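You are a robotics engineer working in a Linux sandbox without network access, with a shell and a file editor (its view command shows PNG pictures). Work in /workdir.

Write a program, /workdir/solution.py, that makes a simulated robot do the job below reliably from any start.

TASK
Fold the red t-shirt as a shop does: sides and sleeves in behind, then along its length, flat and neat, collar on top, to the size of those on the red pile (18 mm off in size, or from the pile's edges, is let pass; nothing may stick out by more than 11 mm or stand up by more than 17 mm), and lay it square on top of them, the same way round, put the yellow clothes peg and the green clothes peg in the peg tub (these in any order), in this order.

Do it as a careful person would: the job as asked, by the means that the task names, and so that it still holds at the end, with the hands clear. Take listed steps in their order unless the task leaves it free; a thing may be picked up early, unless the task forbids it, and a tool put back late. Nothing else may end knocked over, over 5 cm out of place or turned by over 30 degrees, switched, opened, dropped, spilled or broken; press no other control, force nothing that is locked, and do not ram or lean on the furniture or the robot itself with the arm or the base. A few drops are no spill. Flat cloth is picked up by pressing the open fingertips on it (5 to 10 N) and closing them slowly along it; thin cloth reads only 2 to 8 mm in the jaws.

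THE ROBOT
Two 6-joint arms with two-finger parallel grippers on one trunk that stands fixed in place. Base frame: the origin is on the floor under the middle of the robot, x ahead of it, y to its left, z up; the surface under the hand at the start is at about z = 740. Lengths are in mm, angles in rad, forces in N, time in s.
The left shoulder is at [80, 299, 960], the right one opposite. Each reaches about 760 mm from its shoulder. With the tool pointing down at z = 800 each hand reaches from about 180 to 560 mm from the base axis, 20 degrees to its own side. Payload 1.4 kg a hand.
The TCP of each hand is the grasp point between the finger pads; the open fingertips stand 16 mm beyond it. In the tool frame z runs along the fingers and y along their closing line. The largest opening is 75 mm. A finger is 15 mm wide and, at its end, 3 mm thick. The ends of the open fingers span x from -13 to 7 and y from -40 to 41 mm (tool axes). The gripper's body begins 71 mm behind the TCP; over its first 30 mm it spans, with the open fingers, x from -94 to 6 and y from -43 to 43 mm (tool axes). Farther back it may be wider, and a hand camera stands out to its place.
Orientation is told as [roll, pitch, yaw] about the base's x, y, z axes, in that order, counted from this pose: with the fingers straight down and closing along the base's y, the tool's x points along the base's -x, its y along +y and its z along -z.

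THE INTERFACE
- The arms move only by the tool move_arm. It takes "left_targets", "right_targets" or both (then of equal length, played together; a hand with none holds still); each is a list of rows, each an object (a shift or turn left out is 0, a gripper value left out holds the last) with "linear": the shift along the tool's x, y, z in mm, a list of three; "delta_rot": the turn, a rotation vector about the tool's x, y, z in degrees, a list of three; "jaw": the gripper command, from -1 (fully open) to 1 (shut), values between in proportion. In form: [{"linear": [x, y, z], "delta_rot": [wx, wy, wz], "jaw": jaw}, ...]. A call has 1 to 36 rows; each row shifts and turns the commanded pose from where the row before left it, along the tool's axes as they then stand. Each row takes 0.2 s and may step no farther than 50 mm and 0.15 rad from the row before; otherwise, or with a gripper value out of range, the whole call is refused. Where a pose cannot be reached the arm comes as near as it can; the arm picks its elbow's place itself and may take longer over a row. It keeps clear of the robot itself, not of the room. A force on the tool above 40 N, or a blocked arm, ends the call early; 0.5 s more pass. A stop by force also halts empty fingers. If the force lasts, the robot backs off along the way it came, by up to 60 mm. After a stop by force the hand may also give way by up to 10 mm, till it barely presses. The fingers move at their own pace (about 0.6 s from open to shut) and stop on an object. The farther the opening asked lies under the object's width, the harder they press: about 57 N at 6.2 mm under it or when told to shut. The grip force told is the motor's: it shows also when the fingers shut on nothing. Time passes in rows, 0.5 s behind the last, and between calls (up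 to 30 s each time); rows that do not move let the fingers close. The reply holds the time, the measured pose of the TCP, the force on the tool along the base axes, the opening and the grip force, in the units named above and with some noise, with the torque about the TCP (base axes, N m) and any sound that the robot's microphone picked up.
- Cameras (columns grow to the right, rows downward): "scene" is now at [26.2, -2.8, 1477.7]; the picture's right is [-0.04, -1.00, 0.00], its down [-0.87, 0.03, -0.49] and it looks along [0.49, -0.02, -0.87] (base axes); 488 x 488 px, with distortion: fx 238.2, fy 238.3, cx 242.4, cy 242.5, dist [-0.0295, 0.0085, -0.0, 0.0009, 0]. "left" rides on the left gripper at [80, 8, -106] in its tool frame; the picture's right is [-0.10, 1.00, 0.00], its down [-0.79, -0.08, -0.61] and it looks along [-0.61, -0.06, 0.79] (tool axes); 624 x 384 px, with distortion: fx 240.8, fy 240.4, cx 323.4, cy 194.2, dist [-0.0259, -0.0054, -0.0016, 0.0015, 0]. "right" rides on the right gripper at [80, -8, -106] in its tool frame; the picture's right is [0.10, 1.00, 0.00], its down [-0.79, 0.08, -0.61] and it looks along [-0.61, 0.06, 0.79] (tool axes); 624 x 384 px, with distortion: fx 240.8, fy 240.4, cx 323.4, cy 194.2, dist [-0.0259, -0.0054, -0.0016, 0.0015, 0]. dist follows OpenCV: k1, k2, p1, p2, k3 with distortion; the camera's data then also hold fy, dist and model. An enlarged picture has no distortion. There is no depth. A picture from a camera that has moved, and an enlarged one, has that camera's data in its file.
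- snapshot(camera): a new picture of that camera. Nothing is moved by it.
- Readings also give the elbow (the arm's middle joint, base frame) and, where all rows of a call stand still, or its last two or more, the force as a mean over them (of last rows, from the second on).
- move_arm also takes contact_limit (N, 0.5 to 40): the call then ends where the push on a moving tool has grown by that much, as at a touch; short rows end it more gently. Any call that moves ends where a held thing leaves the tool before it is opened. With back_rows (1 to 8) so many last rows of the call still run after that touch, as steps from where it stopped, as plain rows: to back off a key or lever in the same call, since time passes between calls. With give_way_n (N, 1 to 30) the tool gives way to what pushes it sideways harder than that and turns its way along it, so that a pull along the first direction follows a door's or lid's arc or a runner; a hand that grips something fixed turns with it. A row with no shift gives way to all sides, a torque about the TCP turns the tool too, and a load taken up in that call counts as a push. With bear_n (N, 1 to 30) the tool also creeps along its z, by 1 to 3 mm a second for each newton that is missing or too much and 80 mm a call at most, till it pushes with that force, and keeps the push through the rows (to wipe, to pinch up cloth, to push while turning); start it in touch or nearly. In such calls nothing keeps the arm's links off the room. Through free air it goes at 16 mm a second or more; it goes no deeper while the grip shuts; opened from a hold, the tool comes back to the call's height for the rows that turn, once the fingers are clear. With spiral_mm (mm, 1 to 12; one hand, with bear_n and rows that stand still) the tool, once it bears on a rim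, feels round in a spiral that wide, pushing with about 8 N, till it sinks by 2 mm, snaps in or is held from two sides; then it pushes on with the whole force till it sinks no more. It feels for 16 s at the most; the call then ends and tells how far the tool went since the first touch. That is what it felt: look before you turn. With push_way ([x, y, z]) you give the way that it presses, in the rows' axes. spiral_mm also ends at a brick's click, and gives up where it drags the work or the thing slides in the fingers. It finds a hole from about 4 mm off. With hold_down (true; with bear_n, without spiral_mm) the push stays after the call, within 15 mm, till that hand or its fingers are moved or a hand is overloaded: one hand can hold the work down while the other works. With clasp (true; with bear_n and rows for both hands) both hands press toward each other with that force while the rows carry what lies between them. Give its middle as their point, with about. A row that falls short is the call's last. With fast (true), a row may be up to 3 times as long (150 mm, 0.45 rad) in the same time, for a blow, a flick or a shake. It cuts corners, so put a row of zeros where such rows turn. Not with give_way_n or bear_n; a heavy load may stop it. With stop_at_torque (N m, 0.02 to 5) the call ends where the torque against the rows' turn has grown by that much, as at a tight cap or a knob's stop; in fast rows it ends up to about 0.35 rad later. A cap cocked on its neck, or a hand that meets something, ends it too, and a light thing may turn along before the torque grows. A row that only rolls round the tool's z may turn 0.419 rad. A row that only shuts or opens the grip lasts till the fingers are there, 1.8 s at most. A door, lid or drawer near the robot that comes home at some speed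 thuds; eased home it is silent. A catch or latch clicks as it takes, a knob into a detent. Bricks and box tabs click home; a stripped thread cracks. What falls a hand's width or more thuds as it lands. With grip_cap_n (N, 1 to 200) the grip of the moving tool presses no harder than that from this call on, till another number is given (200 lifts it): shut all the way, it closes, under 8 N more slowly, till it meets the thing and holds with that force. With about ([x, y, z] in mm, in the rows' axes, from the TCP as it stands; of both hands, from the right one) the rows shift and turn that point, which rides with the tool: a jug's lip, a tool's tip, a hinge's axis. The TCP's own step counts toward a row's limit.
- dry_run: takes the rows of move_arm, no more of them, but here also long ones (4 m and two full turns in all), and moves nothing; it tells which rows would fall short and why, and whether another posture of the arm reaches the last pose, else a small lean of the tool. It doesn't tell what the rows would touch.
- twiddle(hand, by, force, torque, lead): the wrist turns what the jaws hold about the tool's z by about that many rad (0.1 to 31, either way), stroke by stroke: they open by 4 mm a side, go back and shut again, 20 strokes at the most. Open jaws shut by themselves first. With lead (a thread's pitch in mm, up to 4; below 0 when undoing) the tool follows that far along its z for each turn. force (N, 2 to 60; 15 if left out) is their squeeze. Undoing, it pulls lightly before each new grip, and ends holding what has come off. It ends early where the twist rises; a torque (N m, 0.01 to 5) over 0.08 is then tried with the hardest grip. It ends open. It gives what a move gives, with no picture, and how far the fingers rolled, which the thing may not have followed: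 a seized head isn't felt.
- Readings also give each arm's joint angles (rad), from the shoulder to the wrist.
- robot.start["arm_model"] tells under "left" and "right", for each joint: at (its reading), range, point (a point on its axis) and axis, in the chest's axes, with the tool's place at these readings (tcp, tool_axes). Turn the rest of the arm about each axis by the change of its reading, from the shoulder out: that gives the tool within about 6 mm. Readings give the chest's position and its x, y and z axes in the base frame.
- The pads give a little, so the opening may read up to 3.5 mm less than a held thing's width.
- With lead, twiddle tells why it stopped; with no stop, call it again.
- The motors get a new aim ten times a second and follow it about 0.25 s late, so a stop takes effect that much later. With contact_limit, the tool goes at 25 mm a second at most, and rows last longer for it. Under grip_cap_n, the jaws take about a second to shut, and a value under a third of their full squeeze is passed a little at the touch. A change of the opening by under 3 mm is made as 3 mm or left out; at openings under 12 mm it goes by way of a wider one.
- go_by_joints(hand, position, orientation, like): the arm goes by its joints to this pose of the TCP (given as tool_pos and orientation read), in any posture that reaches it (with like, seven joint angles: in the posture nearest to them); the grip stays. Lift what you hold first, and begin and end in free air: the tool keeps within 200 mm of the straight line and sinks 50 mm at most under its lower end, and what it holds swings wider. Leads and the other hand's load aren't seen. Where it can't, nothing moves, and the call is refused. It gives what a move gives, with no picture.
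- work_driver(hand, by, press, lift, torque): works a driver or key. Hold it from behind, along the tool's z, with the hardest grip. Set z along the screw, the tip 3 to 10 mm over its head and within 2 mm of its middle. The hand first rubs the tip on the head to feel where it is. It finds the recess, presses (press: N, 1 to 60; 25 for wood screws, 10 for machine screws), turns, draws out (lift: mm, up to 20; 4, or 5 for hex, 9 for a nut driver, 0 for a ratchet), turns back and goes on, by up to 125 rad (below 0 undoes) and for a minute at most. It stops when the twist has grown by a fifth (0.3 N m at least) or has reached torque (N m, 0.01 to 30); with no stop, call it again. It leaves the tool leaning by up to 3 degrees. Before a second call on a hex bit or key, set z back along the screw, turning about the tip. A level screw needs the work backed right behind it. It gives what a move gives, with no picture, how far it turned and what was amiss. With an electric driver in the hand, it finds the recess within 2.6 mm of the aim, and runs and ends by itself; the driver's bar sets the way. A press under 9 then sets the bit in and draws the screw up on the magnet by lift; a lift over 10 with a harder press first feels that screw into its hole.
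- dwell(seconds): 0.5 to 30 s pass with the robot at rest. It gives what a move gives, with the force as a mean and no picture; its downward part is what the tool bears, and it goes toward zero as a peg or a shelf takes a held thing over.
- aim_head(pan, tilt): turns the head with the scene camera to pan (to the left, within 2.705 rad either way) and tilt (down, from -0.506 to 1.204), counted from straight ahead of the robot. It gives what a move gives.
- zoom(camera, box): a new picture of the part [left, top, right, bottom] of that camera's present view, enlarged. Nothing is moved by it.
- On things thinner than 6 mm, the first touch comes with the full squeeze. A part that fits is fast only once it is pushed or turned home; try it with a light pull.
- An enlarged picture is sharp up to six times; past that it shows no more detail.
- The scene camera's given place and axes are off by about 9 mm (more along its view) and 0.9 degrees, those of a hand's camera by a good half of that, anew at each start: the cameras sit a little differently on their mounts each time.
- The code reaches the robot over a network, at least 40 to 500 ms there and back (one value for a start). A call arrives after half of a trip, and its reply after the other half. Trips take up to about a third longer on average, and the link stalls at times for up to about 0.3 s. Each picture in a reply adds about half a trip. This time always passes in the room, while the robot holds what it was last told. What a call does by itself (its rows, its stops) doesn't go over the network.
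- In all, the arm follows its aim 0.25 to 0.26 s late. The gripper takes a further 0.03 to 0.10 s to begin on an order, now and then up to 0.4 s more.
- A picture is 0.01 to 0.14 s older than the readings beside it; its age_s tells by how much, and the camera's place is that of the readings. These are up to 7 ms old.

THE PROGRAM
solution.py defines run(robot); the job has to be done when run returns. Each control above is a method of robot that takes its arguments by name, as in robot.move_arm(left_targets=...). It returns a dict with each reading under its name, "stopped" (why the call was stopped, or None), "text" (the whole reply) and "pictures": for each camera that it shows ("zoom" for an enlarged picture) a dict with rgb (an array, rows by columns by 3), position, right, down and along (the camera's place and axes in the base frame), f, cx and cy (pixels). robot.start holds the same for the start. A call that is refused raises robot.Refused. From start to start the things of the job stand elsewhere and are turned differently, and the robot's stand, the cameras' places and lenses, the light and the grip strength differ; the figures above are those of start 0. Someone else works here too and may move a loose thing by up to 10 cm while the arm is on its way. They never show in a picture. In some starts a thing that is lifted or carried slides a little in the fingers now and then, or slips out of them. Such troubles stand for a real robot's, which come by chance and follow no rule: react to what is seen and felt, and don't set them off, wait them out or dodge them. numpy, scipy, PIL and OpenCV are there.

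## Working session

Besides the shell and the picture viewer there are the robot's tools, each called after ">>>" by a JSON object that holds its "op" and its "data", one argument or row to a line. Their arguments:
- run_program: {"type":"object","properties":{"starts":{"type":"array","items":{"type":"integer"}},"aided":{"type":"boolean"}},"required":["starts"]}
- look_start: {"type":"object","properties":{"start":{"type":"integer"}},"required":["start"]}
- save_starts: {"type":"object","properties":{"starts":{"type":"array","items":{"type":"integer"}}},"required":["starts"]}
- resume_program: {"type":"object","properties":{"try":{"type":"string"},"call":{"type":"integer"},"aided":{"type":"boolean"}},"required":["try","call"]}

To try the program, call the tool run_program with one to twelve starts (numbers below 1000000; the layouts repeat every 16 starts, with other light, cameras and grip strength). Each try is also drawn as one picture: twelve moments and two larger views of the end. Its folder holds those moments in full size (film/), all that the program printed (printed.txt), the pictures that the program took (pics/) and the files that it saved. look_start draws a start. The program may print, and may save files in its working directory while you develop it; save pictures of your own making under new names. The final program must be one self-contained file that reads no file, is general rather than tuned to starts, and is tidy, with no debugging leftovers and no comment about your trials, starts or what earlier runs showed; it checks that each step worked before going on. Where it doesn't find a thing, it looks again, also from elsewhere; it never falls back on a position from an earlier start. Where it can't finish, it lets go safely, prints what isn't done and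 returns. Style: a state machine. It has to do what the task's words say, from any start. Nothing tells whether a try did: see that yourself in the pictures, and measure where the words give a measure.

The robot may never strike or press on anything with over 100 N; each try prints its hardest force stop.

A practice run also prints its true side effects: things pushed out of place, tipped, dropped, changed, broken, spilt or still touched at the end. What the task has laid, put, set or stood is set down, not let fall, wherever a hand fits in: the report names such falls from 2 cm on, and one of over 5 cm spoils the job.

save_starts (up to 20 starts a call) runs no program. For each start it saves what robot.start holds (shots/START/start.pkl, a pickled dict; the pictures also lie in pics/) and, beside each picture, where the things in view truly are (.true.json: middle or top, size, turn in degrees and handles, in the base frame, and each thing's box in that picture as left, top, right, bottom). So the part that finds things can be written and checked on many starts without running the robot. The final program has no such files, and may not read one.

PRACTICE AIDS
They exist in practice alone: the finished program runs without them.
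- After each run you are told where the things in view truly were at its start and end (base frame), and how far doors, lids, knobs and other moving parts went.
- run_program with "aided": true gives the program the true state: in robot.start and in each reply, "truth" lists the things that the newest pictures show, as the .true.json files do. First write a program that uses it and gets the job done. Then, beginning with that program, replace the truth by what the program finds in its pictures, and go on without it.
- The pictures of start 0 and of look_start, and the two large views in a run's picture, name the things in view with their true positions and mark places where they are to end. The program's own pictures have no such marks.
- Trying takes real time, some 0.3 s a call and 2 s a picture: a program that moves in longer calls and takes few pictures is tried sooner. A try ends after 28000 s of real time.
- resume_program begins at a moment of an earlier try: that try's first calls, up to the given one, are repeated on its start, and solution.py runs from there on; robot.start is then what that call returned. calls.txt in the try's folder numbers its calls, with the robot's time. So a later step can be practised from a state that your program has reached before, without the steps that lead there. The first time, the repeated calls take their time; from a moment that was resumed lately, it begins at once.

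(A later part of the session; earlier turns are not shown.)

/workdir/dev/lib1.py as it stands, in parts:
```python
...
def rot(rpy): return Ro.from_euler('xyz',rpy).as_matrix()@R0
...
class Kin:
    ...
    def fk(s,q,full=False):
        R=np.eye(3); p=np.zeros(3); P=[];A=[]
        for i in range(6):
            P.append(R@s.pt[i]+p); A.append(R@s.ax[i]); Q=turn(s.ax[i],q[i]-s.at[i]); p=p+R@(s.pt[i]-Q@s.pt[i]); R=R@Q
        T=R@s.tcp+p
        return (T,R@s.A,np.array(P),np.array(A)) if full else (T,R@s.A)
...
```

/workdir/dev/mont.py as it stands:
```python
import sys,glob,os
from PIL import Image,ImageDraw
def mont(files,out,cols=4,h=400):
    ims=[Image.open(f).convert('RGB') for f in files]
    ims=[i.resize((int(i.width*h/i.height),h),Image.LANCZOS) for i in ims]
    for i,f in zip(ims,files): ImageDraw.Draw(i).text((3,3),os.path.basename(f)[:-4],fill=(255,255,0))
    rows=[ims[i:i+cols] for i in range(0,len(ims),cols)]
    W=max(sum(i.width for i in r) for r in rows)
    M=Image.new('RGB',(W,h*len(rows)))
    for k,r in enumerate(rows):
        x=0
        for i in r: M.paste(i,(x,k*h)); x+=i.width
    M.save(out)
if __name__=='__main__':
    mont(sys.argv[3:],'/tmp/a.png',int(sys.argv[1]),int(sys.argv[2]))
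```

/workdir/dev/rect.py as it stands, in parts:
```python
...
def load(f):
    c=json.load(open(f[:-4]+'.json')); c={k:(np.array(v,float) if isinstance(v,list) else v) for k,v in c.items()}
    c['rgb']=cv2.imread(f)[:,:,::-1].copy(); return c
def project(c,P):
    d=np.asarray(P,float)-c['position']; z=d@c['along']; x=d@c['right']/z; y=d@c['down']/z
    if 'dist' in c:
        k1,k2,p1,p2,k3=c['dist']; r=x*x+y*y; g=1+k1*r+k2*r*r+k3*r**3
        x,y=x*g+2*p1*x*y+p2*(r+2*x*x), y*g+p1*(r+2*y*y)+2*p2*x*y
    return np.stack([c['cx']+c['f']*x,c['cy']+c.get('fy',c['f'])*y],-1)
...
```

```bash
cd /workdir; cat > dev/cal3.py <<'EOF'
import sys; sys.path.insert(0,'dev')
from cal import *
from lib1 import Kin,J
np.set_printoptions(precision=2,suppress=True,linewidth=220)
out=pickle.load(open('dev/cal2.pkl','rb'))
def grav(K,q):
    T,R,P,A=K.fk(q,True)
    ms=[(1,1.2,(P[1]+P[2])/2),(2,1.0,(P[2]+P[3])/2),(3,0.45,P[3]),(4,0.4,P[4]),(5,0.8,T+R@[-35,0,-100])]
    return np.array([sum(m*9.81e-3*np.cross(c-P[i],[0,0,-1])@A[i] for k,m,c in ms if k>=i) for i in range(6)])
for (s,h),(m,data,moves) in out.items():
    K=Kin(m); good=[d for d in data if d['n']>0.75*d['k']]
    for d in good: d['g']=grav(K,d['q']); d['sg']=np.sign(d['qc']-d['q0'])
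    def design(d,mode):
        R=d['R']; B=[d['J'],np.block([[R,np.zeros((3,3))],[np.zeros((3,3)),R]])]; pr=[2]*6+[4]*3+[.4]*3
        if mode>=1: B.append(d['J']*d['g']); pr+=[0.3]*3+[1]*3
        if mode>=2: B.append(d['J']*d['sg']); pr+=[.3]*6
        if mode>=3: B.append(d['J']*(d['q']-[0,.6,1.2,1.1,1.57,0])); pr+=[.5]*6
        return np.hstack(B),np.array(pr)
    line=f'{s} {h} {len(good)}'
    for mode in range(4):
        X=[design(d,mode)[0] for d in good]; pr=design(good[0],mode)[1]; W=np.array([1,1,1,3,3,3.])
        o=least_squares(lambda z:np.r_[np.concatenate([W*(a@z-d['x']) for a,d in zip(X,good)]),z/pr],np.zeros(len(pr)),loss='soft_l1',f_scale=2)
        r=np.array([a@o.x-d['x'] for a,d in zip(X,good)])
        line+=f' | {1.48*np.median(abs(r),0)[:3]} {1.48*np.median(abs(r[:,3:])):.2f}'
        if mode==2: z=o.x
    print(line); print('      off',z[:6],'mount',z[6:12],'grav',z[13:16],'lash',z[18:])
print('tracking')
for h in ('left','right'):
  for s in (0,4,6):
    m,data,moves=out[s,h]; K=Kin(m)
    E=np.array([np.array(v['r'][h+'_joint angles'])[J]-v['q'] for v in moves]); D=np.array([v['q']-v['q0'] for v in moves]); G=np.array([grav(K,v['q']) for v in moves])
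    big=abs(D)>0.08
    row=[]
    for j in range(6):
        k=big[:,j]; X=np.stack([np.ones(k.sum()),np.sign(D[k,j]),G[k,j]-G[k,j].mean()],1); b=np.linalg.lstsq(X,np.degrees(E[k,j]),rcond=None)[0]
        row.append(f'{b} {np.std(np.degrees(E[k,j])-X@b):.2f}')
    print(h,s,' | '.join(row))
m,data,moves=out[0,'right']
for i,v in enumerate(moves[1:-2],1):
    if abs(moves[i+1]['q']-v['q']).max()<0.08 and abs(v['q']-v['q0']).max()>0.08:
        print([np.round(np.array(moves[i+k]['r']['right_tool_pos'])-v['p'],1) for k in range(3)], v['r']['time_s']-moves[i-1]['r']['time_s'],v['n'])
EOF
python3 dev/cal3.py
```

```text
0 right 19 | [4.38 2.24 1.16] 0.32 | [4.35 2.36 0.98] 0.30 | [2.61 1.34 1.24] 0.26 | [2.33 1.4  0.78] 0.33
      off [ 0.13  1.41 -2.22  1.93  0.23 -5.52] mount [ 5.07  0.24 -2.6   0.57 -0.46 -0.13] grav [-0.    0.13  0.38] lash [-0.29 -0.01  0.12  0.1  -0.23 -0.32]
0 left 20 | [4.29 3.62 3.8 ] 0.38 | [3.42 3.3  2.92] 0.42 | [3.27 3.39 2.14] 0.49 | [3.26 3.06 1.81] 0.46
      off [ 1.27 -2.16  2.27 -4.89  0.61  2.1 ] mount [-1.78 -2.4   2.91 -1.03 -0.63 -0.06] grav [ 0.11 -0.06 -0.01] lash [ 0.18  0.1  -0.02  0.02 -0.04 -0.14]
4 right 21 | [3.85 2.77 2.38] 0.40 | [3.04 3.33 1.85] 0.40 | [2.28 2.85 2.15] 0.39 | [1.91 1.76 2.01] 0.36
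      off [-0.78  0.48 -1.7  -0.21 -2.59  2.9 ] mount [-1.17  3.3  -6.36 -1.01 -0.16  0.08] grav [0.01 0.29 1.71] lash [-0.22 -0.27 -0.16  0.31  0.04 -0.26]
4 left 22 | [1.44 1.78 1.38] 0.20 | [1.51 1.54 1.  ] 0.16 | [1.31 1.45 0.72] 0.20 | [1.47 1.31 0.72] 0.17
      off [ 0.57 -1.87  0.83 -0.89  0.34  2.03] mount [ 8.84  3.18 -3.95 -0.46 -1.17 -0.1 ] grav [ 0.13 -0.06  0.18] lash [-0.06 -0.08  0.02  0.04 -0.2  -0.01]
6 right 21 | [3.39 1.33 1.23] 0.27 | [2.35 1.   0.89] 0.36 | [2.52 0.93 0.92] 0.30 | [1.8  0.67 1.04] 0.31
      off [ 0.03  0.15 -2.77  0.41  0.05 -1.91] mount [-1.79  2.75  2.15  0.45 -0.94 -0.09] grav [0.02 0.5  0.5 ] lash [-0.01  0.09  0.16  0.08 -0.04 -0.08]
6 left 19 | [2.33 2.15 0.97] 0.18 | [1.86 1.78 0.89] 0.23 | [1.91 1.43 0.49] 0.24 | [1.52 1.78 0.58] 0.25
      off [-0.81  0.55 -2.42  1.83 -0.22  0.09] mount [ 8.36 -0.74  2.45  0.18 -0.    0.  ] grav [0.03 0.14 0.83] lash [-0.1  -0.04  0.02 -0.03 -0.09 -0.11]
12 right 12 | [2.86 4.14 0.77] 0.63 | [2.69 4.11 1.57] 0.54 | [2.5  4.19 1.44] 0.52 | [2.34 4.53 1.76] 0.51
      off [ 0.16  0.31  1.72 -1.02 -0.52  0.31] mount [ 4.39 -1.99 -9.55 -0.2  -1.05  0.03] grav [ 0.07 -0.46  0.05] lash [-0.09  0.08  0.1  -0.09 -0.3   0.04]
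12 left 21 | [1.79 2.46 1.66] 0.21 | [1.82 2.   1.56] 0.23 | [1.73 2.32 1.15] 0.25 | [1.46 1.18 1.07] 0.26
      off [-1.08  1.27 -1.41  1.23  0.1  -3.55] mount [ 8.65  4.96 -5.68 -0.27  0.55  0.08] grav [ 0.03 -0.01  0.88] lash [-0.1  -0.02  0.2   0.08 -0.02 -0.06]
15 right 19 | [2.87 4.94 3.66] 0.34 | [3.02 5.09 3.35] 0.35 | [2.29 3.46 3.05] 0.38 | [2.17 2.23 2.74] 0.43
      off [-0.33  1.54 -3.59  2.15  0.34 -1.98] mount [-5.28  3.46  1.57  0.19 -0.07 -0.09] grav [0.01 0.35 0.56] lash [-0.2  -0.15  0.17  0.29  0.03 -0.17]
15 left 22 | [3.14 2.6  1.51] 0.30 | [3.07 2.22 1.65] 0.30 | [2.62 2.06 1.33] 0.33 | [2.82 1.81 1.18] 0.31
      off [-1.04  0.62 -1.28  1.74 -0.4  -0.25] mount [-2.18 -2.01 -4.88  0.71 -0.22  0.02] grav [ 0.05 -0.01  0.57] lash [-0.17 -0.11  0.05 -0.12 -0.11 -0.07]
2 right 20 | [2.15 1.53 0.93] 0.28 | [1.78 1.42 0.79] 0.26 | [1.41 1.26 1.15] 0.22 | [1.36 1.3  1.05] 0.22
      off [-0.63 -0.02 -0.77 -0.98 -0.74  0.36] mount [  4.91   2.55 -10.03  -0.24  -0.32  -0.01] grav [0.02 0.21 0.6 ] lash [-0.13 -0.02  0.1   0.19 -0.11 -0.14]
2 left 21 | [1.62 2.39 2.3 ] 0.21 | [1.31 2.66 0.92] 0.21 | [1.67 1.98 0.75] 0.23 | [1.34 2.49 0.94] 0.26
      off [ 0.13 -2.23  1.79 -2.87 -2.23 -0.69] mount [-0.43  2.16  0.9  -0.52 -0.55  0.01] grav [ 0.12 -0.04 -0.2 ] lash [ 0.07  0.    0.02  0.01 -0.15 -0.07]
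tracking
left 0 [-0.08 -0.31  0.  ] 0.29 | [ 0.17 -1.11 -0.06] 0.61 | [ 0.04 -0.82  1.04] 0.90 | [-0.09 -1.89  0.98] 0.73 | [-0.03 -1.06  1.43] 0.52 | [ 0.09 -1.11 17.92] 0.45
left 4 [-0.03 -0.27  0.  ] 0.17 | [ 0.03 -1.18  0.06] 0.33 | [ 0.13 -0.87 -0.43] 0.35 | [-0.11 -1.82  1.6 ] 0.67 | [ 0.11 -1.16  3.48] 0.37 | [ 0.16 -1.63  6.75] 0.44
left 6 [ 0.09 -0.11  0.  ] 0.29 | [ 0.12 -1.18  0.09] 0.42 | [-0.04 -0.94 -0.59] 0.57 | [ 0.05 -1.68 -0.07] 0.49 | [ 0.15 -0.97  7.2 ] 0.25 | [ 0.04 -1.5   0.85] 0.49
right 0 [-0.08 -0.22  0.  ] 0.25 | [ 0.14 -0.96 -0.01] 0.46 | [-0.01 -0.86  0.95] 0.47 | [-0.02 -1.58  0.61] 0.89 | [-0.03 -1.13  4.8 ] 0.25 | [-0.26 -1.71  9.48] 0.72
right 4 [ 0.03 -0.17  0.  ] 0.16 | [ 0.03 -0.96  0.03] 0.40 | [ 0.12 -0.82 -0.5 ] 0.30 | [-0.05 -1.56  1.27] 0.84 | [ 0.08 -1.13  2.82] 0.29 | [ 0.16 -1.59 30.56] 0.43
right 6 [-0.13 -0.19  0.  ] 0.42 | [-0.06 -0.83  0.02] 0.45 | [ 0.01 -0.89 -0.3 ] 0.42 | [-0.11 -1.78  0.43] 0.66 | [-0.13 -1.21  4.92] 0.25 | [ -0.32  -1.78 -49.81] 0.58
[array([1.9, 2.7, 1.5]), array([-3.1, -0.5, -0.2]), array([-3. , -0.5, -0.2])] 2.8999999999999986 5
[array([ 6. , -1.1,  3.5]), array([ 0.1,  0.7, -1.5]), array([-0.9,  0.4, -1.4])] 4.199999999999999 12
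[array([-7.9, -8.9, -7.5]), array([8.9, 0.6, 3.3]), array([6.2, 4.8, 2.3])] 3.3999999999999986 7
[array([ 9.9,  2.2, -2.1]), array([-6.7, -2.3,  0.3]), array([-6.5, -2.4,  1.4])] 3.299999999999997 7
[array([10.2,  4.6,  1.9]), array([-4.4, -0.9, -1.3]), array([-4.8, -1.1, -1.7])] 2.6999999999999957 4
[array([2. , 6.3, 9.9]), array([ 0.5, -0.1, -1.8]), array([ 0.9, -0.9, -1.9])] 3.0 6
[array([-4.1, -0.1, -2.9]), array([6. , 0.8, 1.8]), array([5.7, 0.3, 2.3])] 3.200000000000003 7
```

```bash
cd /workdir
cat > dev/cal4.py <<'EOF'
import sys; sys.path.insert(0,'dev')
from cal import *
from lib1 import Kin,J
np.set_printoptions(precision=2,suppress=True,linewidth=220)
out=pickle.load(open('dev/cal2.pkl','rb'))
for (s,h),(m,data,moves) in list(out.items())[:4]:
    K=Kin(m); E=[];Tq=[]
    for v in moves:
        r=v['r']; q=np.array(r[h+'_joint angles'])[J]; T,R,P,A=K.fk(q,True)
        Tq.append(np.cross(A,T-P)@np.array(r[h+'_wrist_force'])/1000+A@np.array(r[h+'_moment'])); E.append(q-v['q'])
    E=np.array(E);Tq=np.array(Tq)
    print(s,h,'kp',(E*Tq).sum(0)/(E*E).sum(0),'corr',np.array([np.corrcoef(E[:,j],Tq[:,j])[0,1] for j in range(6)]), 'tau',np.percentile(abs(Tq),70,axis=0))
def tips(ims,c):
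    g=np.median([im.astype(np.float32).max(2) for im in ims],0) if len(ims)<3 else np.percentile([im.astype(np.float32).max(2) for im in ims],75,axis=0)
    return g
rows=[]
for s in (0,4,6,12,15,2):
    st,L=pickle.load(open(f'runs/007_start{s}/log.pkl','rb'))
    for h in ('right','left'):
        P=[r['pictures'][h] for k,hh,r in L if k=='pic' and hh==h][:6]
        g=tips([p['rgb'] for p in P],P[0]); rows.append(g[150:220,225:425])
        c=st['pictures'][h]; R=rot(st[h+'_orientation'])
        if s==0: print(h,R.T@(c['position']-st[h+'_tool_pos']),project(c,np.array(st[h+'_tool_pos'])+np.array([[7,-37.5,16],[7,37.5,16]])@R.T))
im=np.vstack([np.hstack(rows[i:i+2]) for i in range(0,12,2)])
cv2.imwrite('/tmp/a.png',cv2.resize(im,None,fx=2.5,fy=2.5,interpolation=cv2.INTER_NEAREST).astype(np.uint8))
EOF
python3 dev/cal4.py
```

```text
0 right kp [ 26.03 -10.06  54.51 -11.92  -0.15   1.46] corr [ 0.67 -0.47  0.85 -0.45  0.    0.44] tau [0.29 0.44 1.16 0.8  0.13 0.07]
0 left kp [ 5.55 -8.87 37.1  -9.79  2.73  2.64] corr [ 0.11 -0.5   0.69 -0.42  0.37  0.65] tau [0.32 0.46 1.21 0.87 0.12 0.07]
4 right kp [ 17.52 -15.88  62.44 -13.04   0.65   1.15] corr [ 0.39 -0.56  0.87 -0.47  0.11  0.41] tau [0.23 0.39 1.24 0.81 0.11 0.08]
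4 left kp [ 27.85  -3.55  64.78 -12.01  -1.09   2.38] corr [ 0.61 -0.14  0.87 -0.42 -0.21  0.6 ] tau [0.33 0.55 1.2  0.87 0.13 0.1 ]
right [  79.44   -6.66 -105.79] [[258.23 159.66]
 [385.69 170.3 ]]
left [  79.6     8.15 -106.43] [[259.44 170.15]
 [386.19 159.39]]
```

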